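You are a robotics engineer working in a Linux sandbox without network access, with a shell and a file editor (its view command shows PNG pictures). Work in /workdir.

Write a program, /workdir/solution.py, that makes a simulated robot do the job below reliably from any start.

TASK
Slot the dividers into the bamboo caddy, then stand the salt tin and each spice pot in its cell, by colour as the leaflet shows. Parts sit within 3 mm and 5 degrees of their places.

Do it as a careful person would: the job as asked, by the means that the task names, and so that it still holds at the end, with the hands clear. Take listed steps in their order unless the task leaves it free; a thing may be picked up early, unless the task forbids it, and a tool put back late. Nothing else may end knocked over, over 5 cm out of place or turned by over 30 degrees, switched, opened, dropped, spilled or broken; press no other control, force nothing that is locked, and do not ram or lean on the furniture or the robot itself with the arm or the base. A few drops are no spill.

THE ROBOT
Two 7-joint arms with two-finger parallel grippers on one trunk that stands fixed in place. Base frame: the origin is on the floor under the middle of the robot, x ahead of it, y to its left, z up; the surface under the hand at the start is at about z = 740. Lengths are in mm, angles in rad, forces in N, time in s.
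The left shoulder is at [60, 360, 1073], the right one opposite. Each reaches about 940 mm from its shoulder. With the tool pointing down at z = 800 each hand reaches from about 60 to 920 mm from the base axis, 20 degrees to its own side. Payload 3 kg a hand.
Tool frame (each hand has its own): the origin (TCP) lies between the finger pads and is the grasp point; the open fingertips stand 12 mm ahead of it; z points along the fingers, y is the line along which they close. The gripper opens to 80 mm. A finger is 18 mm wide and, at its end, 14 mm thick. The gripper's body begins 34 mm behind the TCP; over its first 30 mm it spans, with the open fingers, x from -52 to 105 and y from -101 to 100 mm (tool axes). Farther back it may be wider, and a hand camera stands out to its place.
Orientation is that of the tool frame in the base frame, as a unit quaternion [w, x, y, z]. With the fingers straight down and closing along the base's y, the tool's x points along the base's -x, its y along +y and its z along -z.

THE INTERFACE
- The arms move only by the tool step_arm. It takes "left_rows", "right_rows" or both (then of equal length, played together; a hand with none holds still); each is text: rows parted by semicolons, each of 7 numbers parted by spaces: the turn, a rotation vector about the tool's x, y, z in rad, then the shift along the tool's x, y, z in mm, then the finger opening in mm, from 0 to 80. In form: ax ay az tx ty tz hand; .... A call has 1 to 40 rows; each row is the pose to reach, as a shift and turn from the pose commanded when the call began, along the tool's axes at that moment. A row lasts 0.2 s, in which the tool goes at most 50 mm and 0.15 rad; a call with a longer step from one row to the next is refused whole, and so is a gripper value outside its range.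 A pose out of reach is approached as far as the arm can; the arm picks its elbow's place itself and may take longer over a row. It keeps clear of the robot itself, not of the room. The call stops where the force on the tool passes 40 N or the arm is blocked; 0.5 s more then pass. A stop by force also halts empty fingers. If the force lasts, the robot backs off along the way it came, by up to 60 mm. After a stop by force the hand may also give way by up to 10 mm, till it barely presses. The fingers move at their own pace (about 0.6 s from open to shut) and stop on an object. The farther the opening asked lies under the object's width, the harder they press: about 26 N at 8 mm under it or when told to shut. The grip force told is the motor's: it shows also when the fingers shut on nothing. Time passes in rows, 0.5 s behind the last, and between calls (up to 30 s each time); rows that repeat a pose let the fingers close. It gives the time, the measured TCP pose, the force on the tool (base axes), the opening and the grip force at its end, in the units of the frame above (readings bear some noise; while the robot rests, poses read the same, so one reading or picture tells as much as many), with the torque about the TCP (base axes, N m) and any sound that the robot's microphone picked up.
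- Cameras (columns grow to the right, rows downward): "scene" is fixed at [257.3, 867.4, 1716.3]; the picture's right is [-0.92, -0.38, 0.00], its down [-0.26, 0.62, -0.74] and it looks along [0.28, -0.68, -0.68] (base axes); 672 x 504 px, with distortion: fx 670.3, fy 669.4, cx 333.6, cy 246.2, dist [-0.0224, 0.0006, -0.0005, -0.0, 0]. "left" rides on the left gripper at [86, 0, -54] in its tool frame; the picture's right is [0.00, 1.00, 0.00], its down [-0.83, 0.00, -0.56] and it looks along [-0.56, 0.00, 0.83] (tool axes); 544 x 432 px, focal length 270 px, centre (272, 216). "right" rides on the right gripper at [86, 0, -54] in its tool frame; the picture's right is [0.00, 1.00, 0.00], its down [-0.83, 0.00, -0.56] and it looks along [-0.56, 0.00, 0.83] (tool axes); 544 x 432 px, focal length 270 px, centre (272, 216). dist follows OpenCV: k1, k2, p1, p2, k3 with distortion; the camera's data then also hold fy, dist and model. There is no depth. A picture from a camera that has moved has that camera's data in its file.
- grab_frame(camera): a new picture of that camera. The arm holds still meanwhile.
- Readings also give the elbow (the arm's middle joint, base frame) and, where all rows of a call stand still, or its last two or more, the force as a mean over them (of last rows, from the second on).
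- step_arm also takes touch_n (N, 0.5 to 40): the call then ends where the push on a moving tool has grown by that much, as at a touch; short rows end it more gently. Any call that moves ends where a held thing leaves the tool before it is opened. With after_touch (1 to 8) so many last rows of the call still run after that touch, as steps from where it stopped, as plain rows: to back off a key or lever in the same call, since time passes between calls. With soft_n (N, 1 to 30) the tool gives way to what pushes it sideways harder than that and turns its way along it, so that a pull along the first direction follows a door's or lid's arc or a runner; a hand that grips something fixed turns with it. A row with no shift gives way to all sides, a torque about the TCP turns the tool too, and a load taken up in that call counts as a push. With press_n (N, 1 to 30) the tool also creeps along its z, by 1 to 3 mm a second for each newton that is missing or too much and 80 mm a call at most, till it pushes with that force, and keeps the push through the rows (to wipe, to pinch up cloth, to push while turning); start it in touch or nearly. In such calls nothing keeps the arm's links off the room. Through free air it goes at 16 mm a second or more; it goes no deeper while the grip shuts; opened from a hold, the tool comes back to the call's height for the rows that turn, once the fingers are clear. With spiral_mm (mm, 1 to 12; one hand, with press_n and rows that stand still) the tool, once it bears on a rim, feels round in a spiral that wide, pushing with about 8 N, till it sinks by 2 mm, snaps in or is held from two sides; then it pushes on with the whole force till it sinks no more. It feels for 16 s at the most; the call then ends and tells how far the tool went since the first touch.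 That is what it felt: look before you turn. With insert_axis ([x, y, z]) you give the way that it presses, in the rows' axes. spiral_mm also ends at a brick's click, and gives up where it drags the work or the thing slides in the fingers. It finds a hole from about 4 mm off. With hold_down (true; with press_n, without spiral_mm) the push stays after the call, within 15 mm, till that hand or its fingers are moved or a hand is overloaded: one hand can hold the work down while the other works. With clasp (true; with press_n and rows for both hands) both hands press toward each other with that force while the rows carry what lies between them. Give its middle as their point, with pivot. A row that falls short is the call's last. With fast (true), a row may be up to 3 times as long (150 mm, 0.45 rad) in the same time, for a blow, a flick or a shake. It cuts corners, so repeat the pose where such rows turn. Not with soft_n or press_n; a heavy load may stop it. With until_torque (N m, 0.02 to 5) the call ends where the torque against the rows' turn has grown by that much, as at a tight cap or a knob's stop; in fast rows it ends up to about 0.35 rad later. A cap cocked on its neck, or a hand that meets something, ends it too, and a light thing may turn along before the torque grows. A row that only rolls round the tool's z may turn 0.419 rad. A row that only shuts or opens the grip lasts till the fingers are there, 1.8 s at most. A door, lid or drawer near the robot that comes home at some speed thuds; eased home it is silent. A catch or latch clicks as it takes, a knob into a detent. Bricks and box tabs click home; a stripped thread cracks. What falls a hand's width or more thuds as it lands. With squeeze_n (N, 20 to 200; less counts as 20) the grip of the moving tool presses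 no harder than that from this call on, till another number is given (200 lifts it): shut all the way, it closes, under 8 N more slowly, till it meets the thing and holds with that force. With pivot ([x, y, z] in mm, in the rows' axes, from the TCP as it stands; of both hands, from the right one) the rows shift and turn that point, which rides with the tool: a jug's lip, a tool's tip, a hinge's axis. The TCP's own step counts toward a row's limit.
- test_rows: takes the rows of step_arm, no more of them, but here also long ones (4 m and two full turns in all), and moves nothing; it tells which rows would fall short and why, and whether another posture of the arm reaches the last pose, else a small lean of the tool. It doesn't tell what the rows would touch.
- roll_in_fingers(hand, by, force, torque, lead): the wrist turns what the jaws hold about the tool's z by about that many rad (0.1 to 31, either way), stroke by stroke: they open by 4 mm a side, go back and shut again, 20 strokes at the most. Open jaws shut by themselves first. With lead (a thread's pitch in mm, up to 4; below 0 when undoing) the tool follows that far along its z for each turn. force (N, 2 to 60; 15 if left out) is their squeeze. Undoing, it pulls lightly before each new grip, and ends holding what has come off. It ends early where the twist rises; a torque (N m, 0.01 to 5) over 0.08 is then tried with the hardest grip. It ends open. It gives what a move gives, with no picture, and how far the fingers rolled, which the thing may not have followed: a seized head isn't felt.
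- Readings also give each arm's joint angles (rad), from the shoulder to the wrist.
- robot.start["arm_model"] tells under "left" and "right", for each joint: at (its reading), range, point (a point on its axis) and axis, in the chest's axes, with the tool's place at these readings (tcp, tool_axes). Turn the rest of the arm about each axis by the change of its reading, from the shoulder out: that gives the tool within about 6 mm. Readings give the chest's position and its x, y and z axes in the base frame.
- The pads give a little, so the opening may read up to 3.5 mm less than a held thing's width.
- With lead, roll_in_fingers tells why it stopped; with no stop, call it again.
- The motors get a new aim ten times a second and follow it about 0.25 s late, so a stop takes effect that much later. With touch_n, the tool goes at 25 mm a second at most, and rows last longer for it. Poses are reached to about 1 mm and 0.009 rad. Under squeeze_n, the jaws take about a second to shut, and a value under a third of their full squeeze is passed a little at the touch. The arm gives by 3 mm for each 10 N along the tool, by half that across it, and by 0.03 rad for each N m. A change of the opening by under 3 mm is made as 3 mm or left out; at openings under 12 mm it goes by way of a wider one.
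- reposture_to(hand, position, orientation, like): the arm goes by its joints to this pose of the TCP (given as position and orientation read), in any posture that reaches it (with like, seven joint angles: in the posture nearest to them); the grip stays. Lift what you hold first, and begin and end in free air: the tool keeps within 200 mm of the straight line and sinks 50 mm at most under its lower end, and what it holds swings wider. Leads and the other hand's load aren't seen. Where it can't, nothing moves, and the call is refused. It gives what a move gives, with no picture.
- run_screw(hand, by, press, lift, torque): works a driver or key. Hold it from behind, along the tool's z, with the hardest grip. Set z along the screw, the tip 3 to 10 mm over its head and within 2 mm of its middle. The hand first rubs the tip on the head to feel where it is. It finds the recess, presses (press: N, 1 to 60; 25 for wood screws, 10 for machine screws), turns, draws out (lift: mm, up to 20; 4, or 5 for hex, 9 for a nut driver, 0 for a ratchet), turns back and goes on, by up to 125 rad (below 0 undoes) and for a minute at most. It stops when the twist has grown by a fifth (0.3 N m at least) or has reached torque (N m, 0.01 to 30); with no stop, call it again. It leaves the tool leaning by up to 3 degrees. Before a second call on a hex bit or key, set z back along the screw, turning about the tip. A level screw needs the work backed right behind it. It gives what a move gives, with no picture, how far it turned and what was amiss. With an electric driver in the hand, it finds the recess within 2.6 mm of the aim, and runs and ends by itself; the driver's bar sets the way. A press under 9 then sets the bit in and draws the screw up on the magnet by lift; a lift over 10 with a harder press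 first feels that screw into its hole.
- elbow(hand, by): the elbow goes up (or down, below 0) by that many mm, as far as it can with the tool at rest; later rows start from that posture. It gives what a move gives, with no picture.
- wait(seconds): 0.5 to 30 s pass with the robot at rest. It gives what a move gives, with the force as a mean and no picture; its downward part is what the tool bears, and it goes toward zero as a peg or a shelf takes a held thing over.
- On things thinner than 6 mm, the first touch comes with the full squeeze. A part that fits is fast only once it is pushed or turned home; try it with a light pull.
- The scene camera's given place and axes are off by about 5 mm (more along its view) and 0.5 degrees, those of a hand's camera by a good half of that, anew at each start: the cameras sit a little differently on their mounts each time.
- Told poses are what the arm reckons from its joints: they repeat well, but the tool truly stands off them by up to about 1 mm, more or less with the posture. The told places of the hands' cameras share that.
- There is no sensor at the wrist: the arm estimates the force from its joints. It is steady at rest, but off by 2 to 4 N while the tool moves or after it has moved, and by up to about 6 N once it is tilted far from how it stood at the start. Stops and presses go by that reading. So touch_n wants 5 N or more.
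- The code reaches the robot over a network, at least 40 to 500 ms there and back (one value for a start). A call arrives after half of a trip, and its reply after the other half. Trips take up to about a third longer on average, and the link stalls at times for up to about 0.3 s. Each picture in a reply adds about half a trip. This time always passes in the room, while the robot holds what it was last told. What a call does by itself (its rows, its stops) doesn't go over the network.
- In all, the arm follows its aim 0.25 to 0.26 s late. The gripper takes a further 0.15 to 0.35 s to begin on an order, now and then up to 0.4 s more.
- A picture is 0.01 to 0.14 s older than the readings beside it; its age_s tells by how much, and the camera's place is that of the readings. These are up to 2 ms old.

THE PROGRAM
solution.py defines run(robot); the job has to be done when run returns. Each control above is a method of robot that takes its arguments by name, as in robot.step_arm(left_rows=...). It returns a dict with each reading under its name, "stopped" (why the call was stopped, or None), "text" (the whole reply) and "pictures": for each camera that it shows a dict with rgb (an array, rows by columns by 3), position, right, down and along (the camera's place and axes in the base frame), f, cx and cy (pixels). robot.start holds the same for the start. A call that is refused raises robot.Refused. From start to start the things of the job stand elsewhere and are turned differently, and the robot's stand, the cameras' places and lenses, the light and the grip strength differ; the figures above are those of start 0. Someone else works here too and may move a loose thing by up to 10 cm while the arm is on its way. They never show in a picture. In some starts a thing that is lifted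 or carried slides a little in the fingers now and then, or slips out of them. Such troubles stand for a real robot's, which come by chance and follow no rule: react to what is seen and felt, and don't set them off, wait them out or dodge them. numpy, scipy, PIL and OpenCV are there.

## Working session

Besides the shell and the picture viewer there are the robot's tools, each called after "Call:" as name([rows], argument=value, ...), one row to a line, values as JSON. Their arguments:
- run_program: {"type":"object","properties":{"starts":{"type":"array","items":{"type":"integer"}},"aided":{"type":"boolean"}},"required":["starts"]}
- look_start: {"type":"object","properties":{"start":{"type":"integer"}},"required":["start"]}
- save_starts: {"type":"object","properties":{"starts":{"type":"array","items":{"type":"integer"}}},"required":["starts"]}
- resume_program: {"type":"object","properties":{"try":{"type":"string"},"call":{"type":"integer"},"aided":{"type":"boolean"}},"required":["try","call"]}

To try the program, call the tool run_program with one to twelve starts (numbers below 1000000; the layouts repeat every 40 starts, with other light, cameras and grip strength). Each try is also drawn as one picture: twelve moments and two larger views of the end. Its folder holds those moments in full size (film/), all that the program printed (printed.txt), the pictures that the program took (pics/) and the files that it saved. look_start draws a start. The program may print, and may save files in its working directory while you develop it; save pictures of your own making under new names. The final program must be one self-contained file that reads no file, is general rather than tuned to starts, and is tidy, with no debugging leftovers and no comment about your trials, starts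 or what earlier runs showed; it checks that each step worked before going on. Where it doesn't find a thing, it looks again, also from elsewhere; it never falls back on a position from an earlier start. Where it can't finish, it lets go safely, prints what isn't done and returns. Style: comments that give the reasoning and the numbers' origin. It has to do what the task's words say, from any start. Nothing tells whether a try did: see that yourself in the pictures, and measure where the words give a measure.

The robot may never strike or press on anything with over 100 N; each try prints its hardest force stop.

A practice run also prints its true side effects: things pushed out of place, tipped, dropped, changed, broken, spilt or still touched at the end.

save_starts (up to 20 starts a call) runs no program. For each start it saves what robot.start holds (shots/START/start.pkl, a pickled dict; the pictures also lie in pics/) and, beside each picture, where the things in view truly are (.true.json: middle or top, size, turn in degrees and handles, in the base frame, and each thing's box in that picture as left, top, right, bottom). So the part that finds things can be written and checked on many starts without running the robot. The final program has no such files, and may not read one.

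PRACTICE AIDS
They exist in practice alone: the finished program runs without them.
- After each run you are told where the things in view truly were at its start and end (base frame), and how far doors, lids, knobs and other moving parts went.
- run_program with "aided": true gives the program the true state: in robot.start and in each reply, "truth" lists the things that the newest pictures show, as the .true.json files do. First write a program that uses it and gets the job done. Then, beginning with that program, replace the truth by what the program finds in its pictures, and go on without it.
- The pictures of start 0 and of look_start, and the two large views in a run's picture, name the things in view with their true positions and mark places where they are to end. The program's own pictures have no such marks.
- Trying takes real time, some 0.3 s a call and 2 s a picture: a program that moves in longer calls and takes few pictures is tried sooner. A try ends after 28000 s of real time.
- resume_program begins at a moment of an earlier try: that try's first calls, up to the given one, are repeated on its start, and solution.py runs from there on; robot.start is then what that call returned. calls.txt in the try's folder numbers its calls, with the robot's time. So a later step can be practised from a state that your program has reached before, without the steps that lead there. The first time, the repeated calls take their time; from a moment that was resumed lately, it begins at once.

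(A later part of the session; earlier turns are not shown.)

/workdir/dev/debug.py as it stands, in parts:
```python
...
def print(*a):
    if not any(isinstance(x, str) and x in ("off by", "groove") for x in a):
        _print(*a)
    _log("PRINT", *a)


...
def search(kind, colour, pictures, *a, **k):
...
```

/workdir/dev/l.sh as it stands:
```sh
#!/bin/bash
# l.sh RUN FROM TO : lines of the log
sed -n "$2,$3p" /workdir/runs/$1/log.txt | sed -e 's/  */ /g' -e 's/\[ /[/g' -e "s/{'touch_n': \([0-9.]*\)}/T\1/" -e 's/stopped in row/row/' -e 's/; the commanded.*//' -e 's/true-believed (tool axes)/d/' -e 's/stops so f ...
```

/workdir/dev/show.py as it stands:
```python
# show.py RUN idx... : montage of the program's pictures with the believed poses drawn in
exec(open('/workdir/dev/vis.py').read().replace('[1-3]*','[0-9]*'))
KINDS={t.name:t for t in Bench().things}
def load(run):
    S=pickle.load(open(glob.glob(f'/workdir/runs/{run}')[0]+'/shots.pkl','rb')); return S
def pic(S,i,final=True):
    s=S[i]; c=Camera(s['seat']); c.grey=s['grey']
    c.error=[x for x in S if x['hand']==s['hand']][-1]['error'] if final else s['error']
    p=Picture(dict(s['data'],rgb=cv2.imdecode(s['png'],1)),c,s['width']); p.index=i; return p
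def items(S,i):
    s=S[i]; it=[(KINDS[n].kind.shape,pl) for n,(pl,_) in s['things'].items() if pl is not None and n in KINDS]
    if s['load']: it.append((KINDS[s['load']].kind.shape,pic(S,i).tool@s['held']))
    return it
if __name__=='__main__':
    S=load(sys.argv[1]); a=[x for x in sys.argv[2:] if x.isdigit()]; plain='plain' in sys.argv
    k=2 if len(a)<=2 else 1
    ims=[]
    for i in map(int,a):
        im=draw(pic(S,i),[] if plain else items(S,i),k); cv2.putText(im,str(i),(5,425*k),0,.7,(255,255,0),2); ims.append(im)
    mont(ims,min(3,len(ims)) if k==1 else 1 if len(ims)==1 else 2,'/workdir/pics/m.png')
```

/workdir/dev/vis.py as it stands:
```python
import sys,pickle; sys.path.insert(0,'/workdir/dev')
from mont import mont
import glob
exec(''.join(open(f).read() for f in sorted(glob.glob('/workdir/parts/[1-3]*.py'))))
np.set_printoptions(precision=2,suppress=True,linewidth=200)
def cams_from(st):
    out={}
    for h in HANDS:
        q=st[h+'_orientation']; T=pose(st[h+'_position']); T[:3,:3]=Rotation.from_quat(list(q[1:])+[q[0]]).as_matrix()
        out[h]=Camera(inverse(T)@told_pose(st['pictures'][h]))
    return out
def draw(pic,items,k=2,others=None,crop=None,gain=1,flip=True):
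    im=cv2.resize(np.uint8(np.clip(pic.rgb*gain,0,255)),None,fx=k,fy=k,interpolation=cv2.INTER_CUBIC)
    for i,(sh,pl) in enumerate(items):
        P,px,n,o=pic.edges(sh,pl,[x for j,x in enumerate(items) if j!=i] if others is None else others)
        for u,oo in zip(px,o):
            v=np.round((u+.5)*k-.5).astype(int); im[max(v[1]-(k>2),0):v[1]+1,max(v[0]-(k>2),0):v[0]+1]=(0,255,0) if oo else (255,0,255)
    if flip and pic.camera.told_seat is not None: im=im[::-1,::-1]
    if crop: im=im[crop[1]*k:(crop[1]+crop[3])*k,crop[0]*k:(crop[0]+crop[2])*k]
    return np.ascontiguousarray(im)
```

```bash
cd /workdir && python dev/show.py 020_start14 22 23 26 27 plain >/dev/null; cat parts/35_search.py; n=$(grep -n -m1 "#90 t173" runs/020_start14/log.txt | cut -d: -f1); W=150 dev/l.sh 020_start14 $n $((n+260)) | grep  "PRINT\|ENDS\|held\|CHECK" | head -40
```

```text
# ----------------------------------------------------------------------------
# Searching the table
# ----------------------------------------------------------------------------

WORK_AREA = ((300, 1010), (-520, 580))     # what the hands can reach of the table


def spots(colour, points, facing=(0, 0, 0), wanted=True):
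    """Points of a thing where a colour should (or should not) show when seen from the facing side."""
    return colour, np.asarray(points, float), np.broadcast_to(np.asarray(facing, float), np.shape(points)), wanted


def surround(colour, corners, margin=7.0):
    """Spots just outside a thing: beyond its top on the far side, before its foot on the near side."""
    angles = np.arange(16) * np.pi / 8
    outward = np.c_[np.cos(angles), np.sin(angles), np.zeros(16)]
    low, high = corners.min(0), corners.max(0)
    rim = np.clip((low + high) / 2 + outward * (high - low) * 0.6, low, high)
    outward = unit(np.isclose(rim, high) * (1.0, 1.0, 0) - np.isclose(rim, low) * (1.0, 1.0, 0) + 0.01 * outward)
    rim += margin * outward
    return [spots(colour, rim * (1, 1, 0) + (0, 0, z), side * outward, False) for z, side in ((high[2], -1), (low[2], 1))]


@functools.cache
def signature(kind, colour, rest):
    """The spots by which a thing is known when it rests in the given way."""
    shape, resting = kind.shape, rest_pose(kind, rest)
    if kind is LEAFLET:
        facing = -SHEET[:3, 1]
        paper = np.vstack([box(np.linspace(-195, 195, 7), (0,), (8, 93, 181)), box((-190, 15, 190), (0,), (30, 60))])
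        wood = np.vstack([box(np.linspace(40, 162, 5), (0,), (13, 45, 77)), [(-140, 0, 36), (-85, 0, 24), (-160, 0, 220), (-135, 0, 215)]])
        beside = np.vstack([box((-222, 222), (0,), (10, 40, 70)), box(np.linspace(-195, 195, 7), (0,), (-18,))])
        return [spots("white", apply(SHEET, paper), facing), spots("wood", apply(SHEET, wood), facing),
                spots("white", apply(SHEET, beside), facing, False)]
    if kind is TIN:
        # Only its sunlit top face is sure to be whiter than the table; the bands tell it from paper.
        corners = apply(resting, shape.corners)
        low, high = corners.min(0) + 6, corners.max(0) - 6
        top = box(np.linspace(low[0], high[0], 5), np.linspace(low[1], high[1], 3), (high[2] + 6,))
        bands = [spots("teal", apply(resting, box((-42, -15, 15, 42), (s * 24,), (9, 22))), s * resting[:3, 1] - (0, 0, 0.2)) for s in (-1, 1)]
        return [spots("pale", top)] + bands + surround("pale", corners)[:1]
    inner = shape.centre + (np.random.default_rng(0).random((4000, 3)) - 0.5) * shape.size
    inner = inner[shape.gap(inner) < (-2 if kind is not POT else -4)][:48]
    return [spots(colour, apply(resting, inner))] + surround(colour, apply(resting, shape.corners))


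def rest_pose(kind, rest):
    """A thing's pose over the table's spot (0, 0) when it stands, stands in the holder or lies."""
    if rest in ("standing", "racked"):
        return pose((0, 0, HOLDER_FLOOR if rest == "racked" else 0))
    turned = pose(turn=({"lying": np.pi / 2, "lying over": -np.pi / 2, "upside down": np.pi}[rest], 0, 0))
    corners = apply(turned, kind.shape.corners)
    return shifted(turned, -np.r_[(corners.min(0) + corners.max(0))[:2] / 2, corners[:, 2].min()])


def shares(marks, places, pictures, free):
    """For each place (x, y, yaw): how many spots show their colour and how many are in view,
    first of the unwanted spots, then of the wanted ones."""
    cos, sin = np.cos(places[:, 2:]), np.sin(places[:, 2:])

    def turned(vectors):
        x, y, z = vectors.T
        return np.stack([cos * x - sin * y, sin * x + cos * y, 0 * cos + z], axis=-1)

    hits, counts = np.zeros((2, 2, len(places)))
    for colour, points, facing, wanted in marks:
        world = turned(points) + np.c_[places[:, :2], np.full(len(places), TABLE_Z)][:, None]
        facing = turned(facing)
        for picture, unexplained in zip(pictures, free):
            pixels, seen = picture.project(world)
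            seen = (seen & ((facing * (picture.eye[:3, 3] - world)).sum(-1) >= 0)) * sample(unexplained, pixels)
            hits[int(wanted)] += (seen * sample(picture.mask(colour), pixels)).sum(1)
            counts[int(wanted)] += seen.sum(1)
    return hits, counts


def likeness(marks, places, pictures, free):
    """The share of wanted spots that show their colour, less that of the unwanted ones."""
    hits, counts = shares(marks, places, pictures, free)
    # The added counts keep a place that is hardly in view from scoring by luck.
    return hits[1] / (counts[1] + 8) - (hits[0] + 0.5) / (counts[0] + 2)


def search(kind, colour, pictures, others, rests=("standing",), area=WORK_AREA):
    """Find a thing in pictures; what the other (shape, pose) pairs cover is left out.

    A grid of places is scored by colour, and the best few are fitted. Gives a Fit or None.
    """
    free = [picture.uncovered(others) for picture in pictures]
    step = 5.0 if kind in DIVIDERS else 7.0 if kind in (POT, TIN) else 14.0
    grid = box(np.arange(*area[0], step), np.arange(*area[1], step), (0,))
    best, best_merit = None, 0.0
    for rest in rests:
        marks, resting = signature(kind, colour, rest), rest_pose(kind, rest)
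        half_turn = kind.turns != (0,) and rest in ("standing", "racked", "upside down")       # whether that leaves it the same
        if kind is LEAFLET:       # it faces the robot from the far side of the table
            cells, yaws = grid[grid[:, 0] > 700], np.radians(np.arange(-114, -65, 4))
        else:                     # keep the cells whose middle shows the colour, then try all turns there
            heart = marks[0][1].mean(0) if kind is TIN else apply(resting, kind.shape.centre)
            cells = grid[shares([spots(marks[0][0], [heart])], grid, pictures, free)[0][1] > 0.5]
            yaws = [0.0] if kind is POT and half_turn else np.arange(0, np.pi * (1 if half_turn else 2), 1.4 * step / kind.shape.radius)
        if len(cells) == 0:
            continue
        places = np.array([(x, y, yaw) for x, y, _ in cells for yaw in yaws])
        scores = np.concatenate([likeness(marks, part, pictures, free) for part in np.array_split(places, len(places) // 2000 + 1)])
        for _ in range(3):
            x, y, yaw = places[scores.argmax()]
            if scores.max() < max(0.3, 0.8 * best_merit):
                break
            scores[np.hypot(places[:, 0] - x, places[:, 1] - y) < 25] = 0
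            # Colour alone hardly tells one end of a thing from the other.
            for turn in (0,) if half_turn or kind is LEAFLET else (0, np.pi):
                frame = on_table(x, y, yaw + turn)
                found = fit(kind.shape, "wood" if kind is CADDY else colour, frame @ resting, pictures, others, frame=frame, doubt=step)
                frame = found.place @ inverse(resting)
                found.likeness = likeness(marks, np.array([(*frame[:2, 3], yaw_of(frame))]), pictures, free)[0]
                if found.likeness * found.support > best_merit:
                    best, best_merit = found, found.likeness * found.support
    return best
 #92 PIC 32 left held cross divider: d [9.72 0.17 33.99] tilt 19
PRINT Trying again: the left cross divider cannot be made out in the fingers.
 #95 PIC 34 left held cross divider: d [6.99 0.19 37.4 ] tilt 24
 #98 PIC 35 left held cross divider: d [7.11 -0.32 38.32] tilt 21
 #100 PIC 36 left held cross divider: d [5.67 0.22 37.8 ] tilt 21
 #102 PIC 37 left held cross divider: d [7.57 0.13 38.1 ] tilt 21
 #107 PIC 38 left held cross divider: d [10.96 0.09 33.03] tilt 18
PRINT Trying again: the left cross divider cannot be made out in the fingers.
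 #110 PIC 40 left held cross divider: d [10.17 -0.27 33.63] tilt 19
 #113 PIC 41 left held cross divider: d [8.31 0.2 35.17] tilt 18
 #115 PIC 42 left held cross divider: d [8.23 0.41 35.57] tilt 18
 #117 PIC 43 left held cross divider: d [8.68 0.08 35.79] tilt 18
 #122 PIC 44 left held cross divider: d [11.39 0.18 31.53] tilt 16
PRINT Trying again: the left cross divider cannot be made out in the fingers.
 #125 PIC 46 left held cross divider: d [11.55 0.41 31.35] tilt 16
 #128 PIC 47 left held cross divider: d [11.28 0.11 31.5 ] tilt 14
 #130 PIC 48 left held cross divider: d [10.36 -0.18 31.72] tilt 14
 #132 PIC 49 left held cross divider: d [11.63 0.11 31.34] tilt 14
 #137 PIC 50 left held cross divider: d [17.27 -0.43 17.69] tilt 1
 ENDS [-54.72 0.68 -0.16 65.92 -8.51 0.82]
 #141 PIC 52 left held cross divider: d [7.67 -0.12 -0.99] tilt 1
 ENDS [-55.11 0.66 5.18 65.79 -3.8 7.44]
 #151 PIC 54 left held cross divider: d [7.51 0.37 -1.86] tilt 2
 ENDS [-60.95 4.34 3.04 59.88 0.1 -1.68]
PRINT Trying again: the left cross divider has caught on the rim.
 #154 PIC 56 left held cross divider: d [6.69 0.13 0.35] tilt 2
 #157 PIC 57 left held cross divider: d [6.86 0.39 0.71] tilt 0
 #162 PIC 58 left held cross divider: d [7.96 0.12 0.24] tilt 3
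 ENDS [-64.97 -0.69 12.18 55.78 -0.29 19.98]
 #166 PIC 60 left held cross divider: d [1.24 -0.24 0.74] tilt 2
```

View /workdir/pics/m.png

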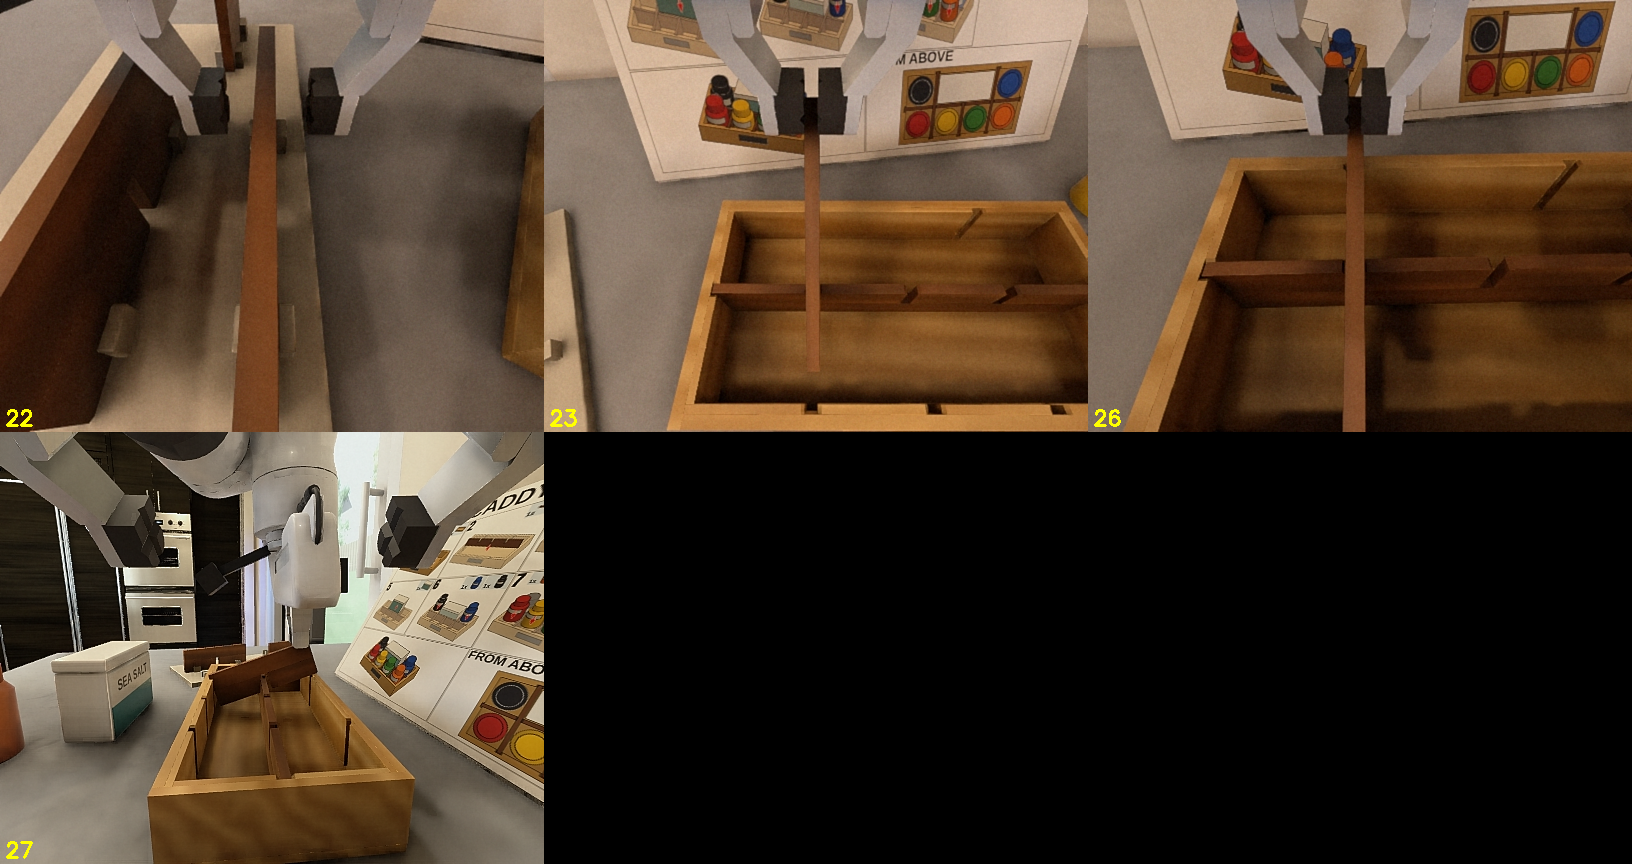

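```bash
cd /workdir && ls runs | sed 's/_start/:/' | tr '\n' ' '; echo; grep -l . runs/*/log.txt | while read f; do awk -v f=$f '/^PICK/{p=$0} /STOP/ && !/force on the tool changed/ {s=$0; sub(/.*STOP/,"",s); print f, p, $1,$2,$4, substr(s,1,110)}' $f; done | sed 's/runs\///; s/\/log.txt//' | cut -c1-190 | head -40
```

```text
002:1 004:0 005:0 006:0 007:0 008:0 008:1 008:2 008:3 008:4 008:5 009:0 009:1 009:2 009:3 010:1 010:2 011:1 011:2 011:3 011:32 011:5 011:8 012:3 012:32 012:5 012:8 013:0 013:15 013:32 013:38 014:38 015:15 016:15 017:15 018:15 019:15 020:0 020:10 020:11 020:12 020:13 020:14 020:30 020:38 020:4 020:6 020:7 020:9 
009_start0 PICK short divider left   #79 t155.7 n12  stopped in row 4 (left hand): the held thing left the tool; the commanded pose is now the measured one stoppe
009_start0 PICK black pot left   #133 t249.9 n15  stopped in row 5 (left hand): the held thing left the tool; the commanded pose is now the measured one stoppe
012_start8 PICK left cross divider left  #62 t125.0 n9  stopped in row 4 (left hand): the held thing left the tool; the commanded pose is now the measured one stoppe
013_start0 PICK red pot right  #234 t383.7 n2  stopped in row 1 (right hand): the force on the tool passed its limit at 40 N (the readings are from after th
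013_start15 PICK red pot left  #250 t425.4 n10  stopped in row 5 (left hand): the held thing left the tool; the commanded pose is now the measured one stoppe
015_start15 PICK red pot left  #7 t427.0 n10  stopped in row 5 (left hand): the held thing left the tool; the commanded pose is now the measured one stoppe
015_start15 PICK red pot right  #21 t458.8 n10  stopped in row 10 (right hand): the arm was blocked; the commanded pose is now the measured one stops so far=
017_start15 PICK yellow pot right  #30 t467.2 n10  stopped in row 6 (right hand): the held thing left the tool; the commanded pose is now the measured one stopp
020_start13 PICK salt tin left  #167 t317.8 n10  stopped in row 6 (left hand): the held thing left the tool; the commanded pose is now the measured one stoppe
020_start13 PICK orange pot right  #289 t566.2 n10  stopped in row 6 (right hand): the held thing left the tool; the commanded pose is now the measured one stopp
020_start30 PICK long divider left  #100 t208.3 n31  stopped in row 19 (left hand): the arm was blocked (hand on something outside); the commanded pose is now the
020_start7 PICK black pot left  #201 t358.9 n10  stopped in row 10 (left hand): the held thing left the tool; the commanded pose is now the measured one stopp
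020_start7 PICK red pot right  #266 t494.2 n10  stopped in row 5 (right hand): the held thing left the tool; the commanded pose is now the measured one stopp
```

```bash
cd /workdir && python - <<'E'
import re,glob
for f in sorted(glob.glob('runs/0[12]*/log.txt')):
    last=None; pick=''
    for line in open(f):
        if line.startswith('PICK'): pick=line.strip(); last=None
        m=re.search(r'held (.*): true-believed \(tool axes\) \[([^\]]*)\] tilt (\S+)',line)
        if m and last is None:
            d=[float(x) for x in m[2].split()]; last=d
            if max(map(abs,d))>3: print(f[5:-8],pick,d,m[3])
E
```

```text
013_start0 PICK red pot right [0.7, -0.23, 9.16] 0
020_start14 PICK left cross divider left [-10.99, -0.81, 53.7] 45
020_start14 PICK orange pot right [0.75, -0.07, 6.29] 1
020_start7 PICK red pot right [-0.53, -0.53, 5.5] 0
```

```bash
cd /workdir && cat dev/t9.py | head -40; cat dev/ed.py; cat build.sh; ls dev; python - <<'E'
import re,glob,collections
w=collections.defaultdict(list)
for f in sorted(glob.glob('runs/020*/log.txt')):
    pick=None; ws=[]
    for line in open(f):
        if line.startswith('PICK'):
            if ws and pick: w[pick].append((f[9:-8],ws[0],min(ws),max(ws)))
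            p=line.split(); pick=p[-2]; hand=p[-1][0]; ws=[]
        m=re.match(r'\s+#\d+ t\S+ ([lr]) n\d+ last\[.* 0\] .* w (\S+) ',line)
        if m and pick and m[1]==hand: ws.append(float(m[2]))
for k,v in w.items():
    print(k,len(v),'first',min(x[1] for x in v),max(x[1] for x in v),'drops',sorted([(round(x[1]-x[2],1),x[0]) for x in v])[-7:])
E
```

```text
exec(open('/workdir/dev/show.py').read().split("if __name__")[0])
np.set_printoptions(precision=2,suppress=True)
class R: pass
r=R(); r.start=pickle.load(open('/workdir/shots/15/start.pkl','rb'))
job=Job(r); S=load('017_start15'); b=job.bench; A={a.hand:a for a in job.arms}
for i in ():
    s=S[i]; t=told_pose(s['data'])@inverse(s['seat']); a=A[s['hand']]
    print(i,t[:3,3],t[:3,2],'bend',a.bend(t),'stretch',a.stretch(t),'roll',a.roll(t))
for t in b.things: t.place,t.seated=S[-1]['things'][t.name]
b.bare=S[-1]['bare']
p=[t for t in b.parts if t.name=='yellow pot'][0]; p.seat=seat_at(-90,-30)
ob=b.obstacles(p)
for arm in job.arms:
  for cost,g in grips(POT):
    tl=[p.place@pose(turn=(0,0,t))@g for t in POT.turns]
    ok=[t for t in tl if abs(t[2,1])<.13 and -t[2,2]>np.cos(STEEPEST)]
    for t in ok: print(arm.hand,round(cost,1),t[:3,2],f'bend {arm.bend(t):.2f} str {arm.stretch(t):.0f} roll {arm.roll(t):.2f}',round(clearance([(hand_shape(62),t)],ob)),round(clearance([(hand_shape(62),t)],[(POT.hull,p.place)]),1))
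def sub(f,a,b):
    f='/workdir/parts/'+f if '/' not in f else f
    s=open(f).read(); assert s.count(a)==1,(f,s.count(a),a); open(f,'w').write(s.replace(a,b))
def between(f,a,z,b):
    f='/workdir/parts/'+f if '/' not in f else f
    s=open(f).read(); i=s.index(a); j=s.index(z,i+1) if z else len(s); open(f,'w').write(s[:i]+b+s[j:])
#!/bin/bash
# build.sh [final | resume RUN PIC]
cd /workdir
python - "$@" <<'PY'
import glob,sys,pickle,base64
s='\n\n\n'.join(open(f).read().strip('\n') for f in sorted(glob.glob('parts/*.py')))+'\n'
if 'final' not in sys.argv: s+=open('dev/debug.py').read()
if 'resume' in sys.argv:
    S=pickle.load(open(f'runs/{sys.argv[2]}/shots.pkl','rb')); i=int(sys.argv[3]); d={k:v for k,v in S[i].items() if k not in('png','data','truth')}
    d.setdefault('origin',None); d['cams']={x['hand']:(x['seat'],x['error'],x['grey']) for x in S}
    s=s.replace('#RESUME','_RESUME = %r'%base64.b64encode(pickle.dumps(d))); print('resume at call',d['call'],'- 1')
compile(s,'solution.py','exec'); open('solution.py','w').write(s); print(len(s.splitlines()),'lines')
PY
base.py
colours.py
debug.py
e1.py
e2.py
e3.py
e4.py
ed.py
l.sh
leaf.pkl
lg.sh
mont.py
show.py
t1.py
t10.py
t11.py
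t12.py
t13.py
t14.py
t2.py
t3.py
t4.log
t4.py
t5.py
t6.py
t7.py
t8.py
t9.py
vis.py
divider 45 first 5.3 6.1 drops [(0.0, 'start7'), (0.0, 'start7'), (0.0, 'start9'), (0.0, 'start9'), (0.0, 'start9'), (0.0, 'start9'), (1.5, 'start14')]
tin 12 first 48.6 49.0 drops [(0.0, 'start14'), (0.0, 'start38'), (0.0, 'start4'), (0.0, 'start7'), (0.0, 'start9'), (0.3, 'start6'), (48.8, 'start13')]
pot 61 first 36.8 49.0 drops [(0.0, 'start9'), (0.1, 'start38'), (0.4, 'start13'), (0.5, 'start7'), (37.0, 'start7'), (37.2, 'start13'), (37.2, 'start7')]
```

```bash
cd /workdir && python - <<'E'
import re,glob,collections,numpy as np
out=collections.defaultdict(list)
for f in sorted(glob.glob('runs/020*/log.txt')):
    L=open(f).read().split('\n'); inw=False
    for line in L:
        if line.startswith('WATCH'): inw=True; pics=[]; best={}
        elif inw and (line.startswith('   ENDS') or line.startswith('PRINT')):
            inw=False
            if len(pics)>1 and pics[1] in best: out[best[pics[1]][1]].append((best[pics[1]][0],best[pics[1]][2],f[9:-8],pics[1],best[pics[1]][3]))
        elif inw:
            m=re.search(r'PIC (\d+)',line)
            if m: pics.append(int(m[1]))
            m=re.search(r'fit (long|cross|short) \S+ pics\[(\d+)\] S(\S+) n(\d+).*err \[([^\]]*)\]',line)
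            if m and float(m[3])>best.get(int(m[2]),(0,))[0]: best[int(m[2])]=(float(m[3]),m[1],int(m[4]),round(float(np.linalg.norm([float(x) for x in m[5].split()])),1))
for k,v in out.items():
    v.sort(); print(k,len(v),'median',v[len(v)//2][0]); print('  ',v[:14])
E
for s in 6 7; do n=$(grep -n -m1 "made out\|caught" runs/020_start$s/log.txt | cut -d: -f1); echo == $s; W=170 dev/l.sh 020_start$s $((n-22)) $((n)) | sed 's/ q\[[^]]*\]//'; done
```

```text
long 33 median 0.91
   [(0.79, 225, 'start38', 18, 0.2), (0.79, 273, 'start14', 18, 0.9), (0.82, 239, 'start11', 18, 1.1), (0.82, 284, 'start7', 18, 1.4), (0.85, 278, 'start12', 18, 1.6), (0.85, 299, 'start9', 18, 0.7), (0.87, 289, 'start6', 18, 1.3), (0.88, 252, 'start0', 18, 1.2), (0.88, 303, 'start38', 16, 0.9), (0.88, 308, 'start4', 18, 2.0), (0.88, 321, 'start11', 16, 0.7), (0.89, 327, 'start7', 14, 1.8), (0.9, 273, 'start13', 18, 1.1), (0.9, 323, 'start7', 16, 1.5)]
cross 79 median 0.87
   [(0.42, 75, 'start14', 39, 16.3), (0.43, 73, 'start14', 45, 13.9), (0.44, 78, 'start14', 33, 17.0), (0.47, 83, 'start14', 27, 16.6), (0.55, 87, 'start6', 29, 1.6), (0.62, 112, 'start14', 53, 7.1), (0.68, 118, 'start14', 51, 7.1), (0.71, 109, 'start9', 29, 0.5), (0.71, 125, 'start14', 55, 6.9), (0.77, 138, 'start9', 27, 0.8), (0.78, 121, 'start14', 63, 1.3), (0.78, 141, 'start6', 27, 1.2), (0.78, 155, 'start13', 27, 0.4), (0.79, 152, 'start4', 39, 1.2)]
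short 33 median 0.86
   [(0.74, 97, 'start14', 84, 0.9), (0.75, 51, 'start6', 60, 1.0), (0.8, 91, 'start9', 52, 1.4), (0.8, 106, 'start9', 48, 1.0), (0.8, 107, 'start12', 48, 1.3), (0.81, 106, 'start0', 50, 1.2), (0.81, 108, 'start12', 50, 1.0), (0.82, 72, 'start11', 52, 1.0), (0.82, 85, 'start0', 52, 0.8), (0.83, 110, 'start9', 50, 0.4), (0.84, 95, 'start12', 52, 0.5), (0.85, 111, 'start38', 50, 0.8), (0.85, 112, 'start14', 82, 0.8), (0.85, 112, 'start6', 58, 0.3)]
== 6
 ENDS [59.37 -0.82 2.76 -61.51 -0.23 8.15]
 #75 t131.0 l n2 last[0 -0 -0 0.009 0.5 0.001 0] [717.2, 62.2, 819.8] w 6.0 F [0.8, 0.1, 0.7] 
 #76 t132.4 l n4 last[0 -0 -0 -0.251 -0.008 6.64 0] T7.0 [717.2, 62.1, 812.7] w 6.0 F [1.0, -0.4, 0.2] 
 #77 t133.4 l n2 last[0 -0 -0 -0.509 -0.541 -0.02 0] [718.3, 62.1, 812.8] w 6.0 F [0.0, -0.1, 0.3] 
 #78 t134.4 l n2 last[0 -0 -0 -0.01 -0.55 -0.001 0] [718.2, 61.4, 813.0] w 6.0 F [0.6, 1.4, -0.4] 
 #79 t135.6 l n3 last[0 -0 -0 -0.22 -0.007 5.84 0] T7.0 [718.3, 61.4, 806.9] w 6.0 F [0.5, 1.0, -0.6] 
WATCH left
 #80 PIC 28 left held cross divider: d [0.05 -0.12 0.59] tilt 2
 fit caddy wood pics[28] S0.91 n259 moved [0.41 -0.12 -0.1 ] [0.01 0. -0.07] err [0.26 0.31 -0.12] dyaw -0.0 
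 #81 PIC 29 right 
 fit caddy wood pics[29] S0.84 n411 moved [0.48 0.17 0.41] [-0.06 -0.12 -0.05] err [0.45 -0.12 0.29] dyaw -0.1 
 fit caddy None pics[29] S0.85 n412 moved [0.48 0.17 0.41] [-0.06 -0.12 -0.05] err [0.45 -0.12 0.29] dyaw -0.1 
 fit caddy wood pics[29] S0.68 n329 moved [0.49 0.16 0.3 ] [0.01 -0.14 -0.06] err [0.52 5.88 0.19] dyaw -0.1 
 fit caddy None pics[29] S0.68 n329 moved [0.49 0.16 0.3 ] [0.01 -0.14 -0.06] err [0.52 5.88 0.19] dyaw -0.1 
 fit caddy wood pics[29] S0.70 n339 moved [-1.34 0.12 0.4 ] [-0.05 -0.15 -0.03] err [0.31 -4.29 0.27] dyaw -0.1 
 fit caddy None pics[29] S0.68 n329 moved [1.01 0.14 0.42] [-0.11 -0.15 -0.07] err [0.32 -6.64 0.29] dyaw -0.1 
 fit cross walnut pics[29] S0.55 n87 moved [0.48 0. 0.99] [0. -1.34 0. ] err [0.11 0.12 1.57] dyaw -0.2 
 fit cross None pics[29] S0.49 n78 moved [0.89 0. 1.99] [0. -2.33 -0. ] err [0.09 0.11 2.57] dyaw -0.2 
 fit cross walnut pics[29] S0.55 n86 moved [0.48 0. 0.98] [0. -1.34 0. ] err [0.11 0.12 1.56] dyaw -0.2 
 fit cross None pics[29] S0.50 n79 moved [0.77 0. 2.12] [0. -2.35 -0. ] err [0.23 0.11 2.68] dyaw -0.2 
 fit cross walnut pics[29] S0.55 n87 moved [0.47 0. 0.93] [0. -1.33 0. ] err [0.11 0.12 1.51] dyaw -0.2 
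 fit cross None pics[29] S0.50 n79 moved [0.8 0. 2.08] [0. -2.33 -0. ] err [0.18 0.11 2.65] dyaw -0.2 
PRINT Trying again: the left cross divider cannot be made out in the fingers.
== 7
 fit cross walnut pics[37] S0.98 n130 moved [0. -0.02 -0. ] [-0. 0. 0.] err [0.09 0.74 0.4 ] dyaw 0.1 
 ENDS [-59.9 -0.17 3.04 60.97 -0.03 8.64]
 #108 t199.7 r n4 last[-0 -0 -0 0.289 -0.013 6.76 0] T7.0 [740.7, -47.0, 815.6] w 6.0 F [0.5, 1.6, 1.5] 
 #109 t200.9 r n2 last[-0 -0 -0 0.49 0.095 -0.021 0] [740.7, -46.8, 815.9] w 6.0 F [0.5, 1.7, 1.6] 
 #110 t202.1 r n2 last[-0 -0 -0 0.49 0.095 -0.021 0] [739.3, -46.5, 816.2] w 6.0 F [2.9, -0.9, 2.6] 
 #111 t203.2 r n2 last[-0 -0 -0 -0.396 -0.586 0.016 0] [740.0, -47.5, 815.8] w 6.0 F [1.9, -0.2, 1.7] 
 #112 t204.3 r n2 last[-0 -0 -0 -0.095 0.491 0.005 0] [740.1, -47.5, 816.1] w 6.0 F [2.0, 0.4, 1.7] 
 #113 t205.5 r n2 last[-0 -0 -0 -0.095 0.491 0.005 0] [740.3, -46.4, 815.7] w 6.0 F [-1.0, -1.0, -0.1] 
 #114 t206.8 r n3 last[-0 -0 -0 0.24 -0.011 5.61 0] T7.0 [740.8, -46.5, 812.8] w 6.0 F [-4.5, -2.0, 4.8] 
WATCH right
 #115 PIC 39 right held cross divider: d [0.31 -0.82 1.14] tilt 3
 fit caddy wood pics[39] S0.88 n255 moved [0.16 0.04 0.06] [-0.02 -0. -0.03] err [0. 0.72 0.73] dyaw -0.0 
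 #116 PIC 40 left 
 fit caddy wood pics[40] S0.81 n470 moved [0.43 -1.27 -0.65] [-0. -0.03 -0.12] err [-1.17 0.07 0.09] dyaw -0.2 
 fit caddy None pics[40] S0.81 n470 moved [0.43 -1.27 -0.65] [-0. -0.03 -0.12] err [-1.17 0.07 0.09] dyaw -0.2 
 fit caddy wood pics[40] S0.61 n359 moved [-0.17 -1.34 -0.53] [-0.13 -0.01 -0.15] err [-2.44 6.54 0.21] dyaw -0.2 
 fit caddy None pics[40] S0.63 n370 moved [2.25 -1.32 -0.56] [-0.1 -0.01 -0.16] err [-1.98 4.16 0.18] dyaw -0.2 
 fit caddy wood pics[40] S0.63 n362 moved [-0.99 -1.35 -0.54] [-0.13 0.03 -0.13] err [-0.32 -4.46 0.18] dyaw -0.2 
 fit caddy None pics[40] S0.64 n363 moved [0.19 -1.33 -0.63] [-0.05 0.02 -0.15] err [-0.1 -5.62 0.1 ] dyaw -0.2 
 fit cross walnut pics[40] S0.91 n145 moved [-0.05 -0. -0.13] [0. -0.05 -0. ] err [0.03 0.84 1.03] dyaw 0.0 
 fit cross walnut pics[39] S0.99 n123 moved [0. 0. -0.] [-0. 0. 0.] err [0.03 0.84 1.03] dyaw 0.0 
 ENDS [-59.72 0.11 -7.96 61.09 0.2 -1.2 ]
PRINT Trying again: the right cross divider has caught on the rim.
```

```bash
cd /workdir && n=$(grep -n -m1 "does not sit" runs/020_start0/log.txt | cut -d: -f1); W=170 dev/l.sh 020_start0 $((n-22)) $((n+2)) | sed 's/ q\[[^]]*\]//'; python - <<'E'
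import re,glob,collections,numpy as np
out=collections.defaultdict(list)
for f in sorted(glob.glob('runs/020*/log.txt')):
    L=open(f).read().split('\n'); cur=None
    for line in L+['X']:
        if cur and not line.startswith('     fit'):
            if best: out[cur].append(best)
            cur=None
        if line.startswith('CHECK_SEAT'): cur=' '.join(line.split()[1:3]).replace('left ','').replace('right ',''); best=None
        elif cur:
            m=re.search(r'S(\S+) n(\d+) moved \[([^\]]*)\]',line)
            r=(float(m[1]),round(float(np.linalg.norm([float(x) for x in m[3].split()])),1),f[14:-8])
            if not best or r[0]>best[0]: best=r
for k,v in out.items():
    print(k,len(v),'low S',sorted(v)[:3],'big move',sorted(v,key=lambda r:-r[1])[:3])
E
```

```text
 #198 t329.6 r n10 last[-0 0 -0 -0.129 -0.07 -123 0] [415.8, -215.5, 943.7] w 37.1 F [-0.3, 1.2, -3.9] 
PUT right
 #199 t332.9 r n10 last[-0 0.006 -0.461 -237 -270 0.413 0] [750.1, -83.7, 944.1] w 37.1 F [-0.4, 0.9, -3.8] 
 #200 PIC 67 right held juniper pot: d [0.31 -0.15 -1.18] tilt 1
 fit pot blue pics[67] S0.88 n60 moved [1.45 -0.29 0.21] [0.09 -1.5 -0. ] err [0.24 0.07 -0.99] dyaw 57.5 
 fit caddy wood pics[67] S0.96 n335 moved [0.16 0.43 -0.25] [-0.02 0.06 0.19] err [-0.48 -1. -0.45] dyaw -0.2 
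STAND right 
 #201 t335.0 r n2 last[-0.025 0.007 -0.003 -0.504 -1.35 -0.003 0] [752.1, -84.3, 943.4] w 37.1 F [-0.7, 0.0, -3.5] 
 #202 t338.4 r n14 last[0 0 0 -0.835 -1.78 69.1 0] T7.0 [752.2, -84.4, 874.9] w 37.1 F [0.9, 2.9, -2.0] 
 #203 PIC 68 right held juniper pot: d [0.34 -0.53 -1.17] tilt 1
 fit pot blue pics[68] S0.88 n60 moved [0.06 -0.1 -0.02] [0.03 -0. 0. ] err [-0.49 0.16 -1.18] dyaw 57.5 
 fit caddy wood pics[68] S0.98 n302 moved [-0.57 -0.18 -0.17] [-0.05 -0.03 0.02] err [-0.71 -0.44 -0.62] dyaw -0.2 
 #204 t339.8 r n2 last[-0.001 0.001 -0 -0.782 0.119 0.585 0] [751.8, -83.3, 874.2] w 37.1 F [1.0, 3.6, -2.3] 
PRESS_HOME right 
 #205 t345.6 r n26 last[-0 -0 0 -0.659 -1.33 50 0] T10 [752.0, -83.7, 827.3] w 37.1 F [-1.7, 0.0, 5.9] 
LET_GO right 
 #206 t347.4 r n2 last[0 0 0 0 0 0 47] [751.9, -83.7, 827.2] w 47.0 F [0.4, 1.3, 0.5] 
 #207 t349.0 r n5 last[0 0 0 0.747 1.12 -47.7 47] [752.1, -83.7, 871.4] w 47.0 F [-1.4, 1.5, -2.6] 
 #208 PIC 69 right 
 fit caddy wood pics[69] S0.98 n370 moved [-0.07 -0.03 -0.32] [-0.01 -0.05 -0.02] err [-0.74 -0.36 -0.94] dyaw -0.2 
CHECK_SEAT blue pot 
 fit pot blue pics[69] S1.00 n69 moved [-1.66 -1.91 0.13] [0.02 0.03 0. ] err [-0.11 -0.51 -0.59] dyaw 57.8 
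PRINT Trying again: the blue pot does not sit in its place.
RECOVER
 #209 t350.4 r n2 last[0 0 0 0.057 0.085 -3.62 47] [752.1, -83.7, 875.1] w 47.0 F [-0.9, 0.9, -2.4] 
long divider 11 low S [(0.76, 0.4, '7'), (0.81, 0.2, '10'), (0.81, 0.4, '14')] big move [(0.88, 0.8, '12'), (0.82, 0.8, '6'), (0.81, 0.4, '14')]
cross 22 low S [(0.82, 0.4, '12'), (0.86, 0.3, '13'), (0.89, 0.1, '10')] big move [(0.96, 0.6, '12'), (0.9, 0.5, '0'), (0.82, 0.4, '12')]
short divider 11 low S [(0.9, 0.3, '12'), (0.91, 0.2, '10'), (0.93, 0.2, '6')] big move [(0.96, 0.9, '0'), (1.0, 0.7, '38'), (0.94, 0.4, '4')]
salt tin 22 low S [(0.76, 1.4, '13'), (0.81, 0.8, '12'), (0.81, 1.3, '10')] big move [(0.76, 1.4, '13'), (0.81, 1.3, '10'), (0.96, 1.3, '11')]
black pot 22 low S [(0.77, 1.2, '13'), (0.78, 1.1, '11'), (0.8, 1.2, '14')] big move [(0.86, 1.9, '12'), (0.84, 1.7, '38'), (0.89, 1.6, '10')]
blue pot 23 low S [(0.8, 1.2, '0'), (0.86, 1.1, '10'), (0.88, 1.1, '14')] big move [(1.0, 2.5, '0'), (0.97, 1.2, '0'), (0.8, 1.2, '0')]
red pot 22 low S [(0.82, 1.6, '13'), (0.85, 0.9, '0'), (0.86, 0.8, '11')] big move [(0.96, 1.6, '11'), (0.82, 1.6, '13'), (0.91, 1.5, '6')]
yellow pot 22 low S [(0.91, 0.5, '0'), (0.93, 0.9, '6'), (0.93, 1.1, '4')] big move [(0.96, 1.5, '12'), (0.98, 1.2, '6'), (1.0, 1.2, '9')]
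green pot 22 low S [(0.92, 1.5, '0'), (0.92, 1.7, '14'), (0.93, 0.4, '9')] big move [(0.94, 1.9, '13'), (0.92, 1.7, '14'), (0.92, 1.5, '0')]
orange pot 22 low S [(0.91, 0.8, '38'), (0.93, 0.8, '13'), (0.95, 1.0, '38')] big move [(0.98, 1.5, '11'), (0.99, 1.5, '12'), (1.0, 1.4, '6')]
```

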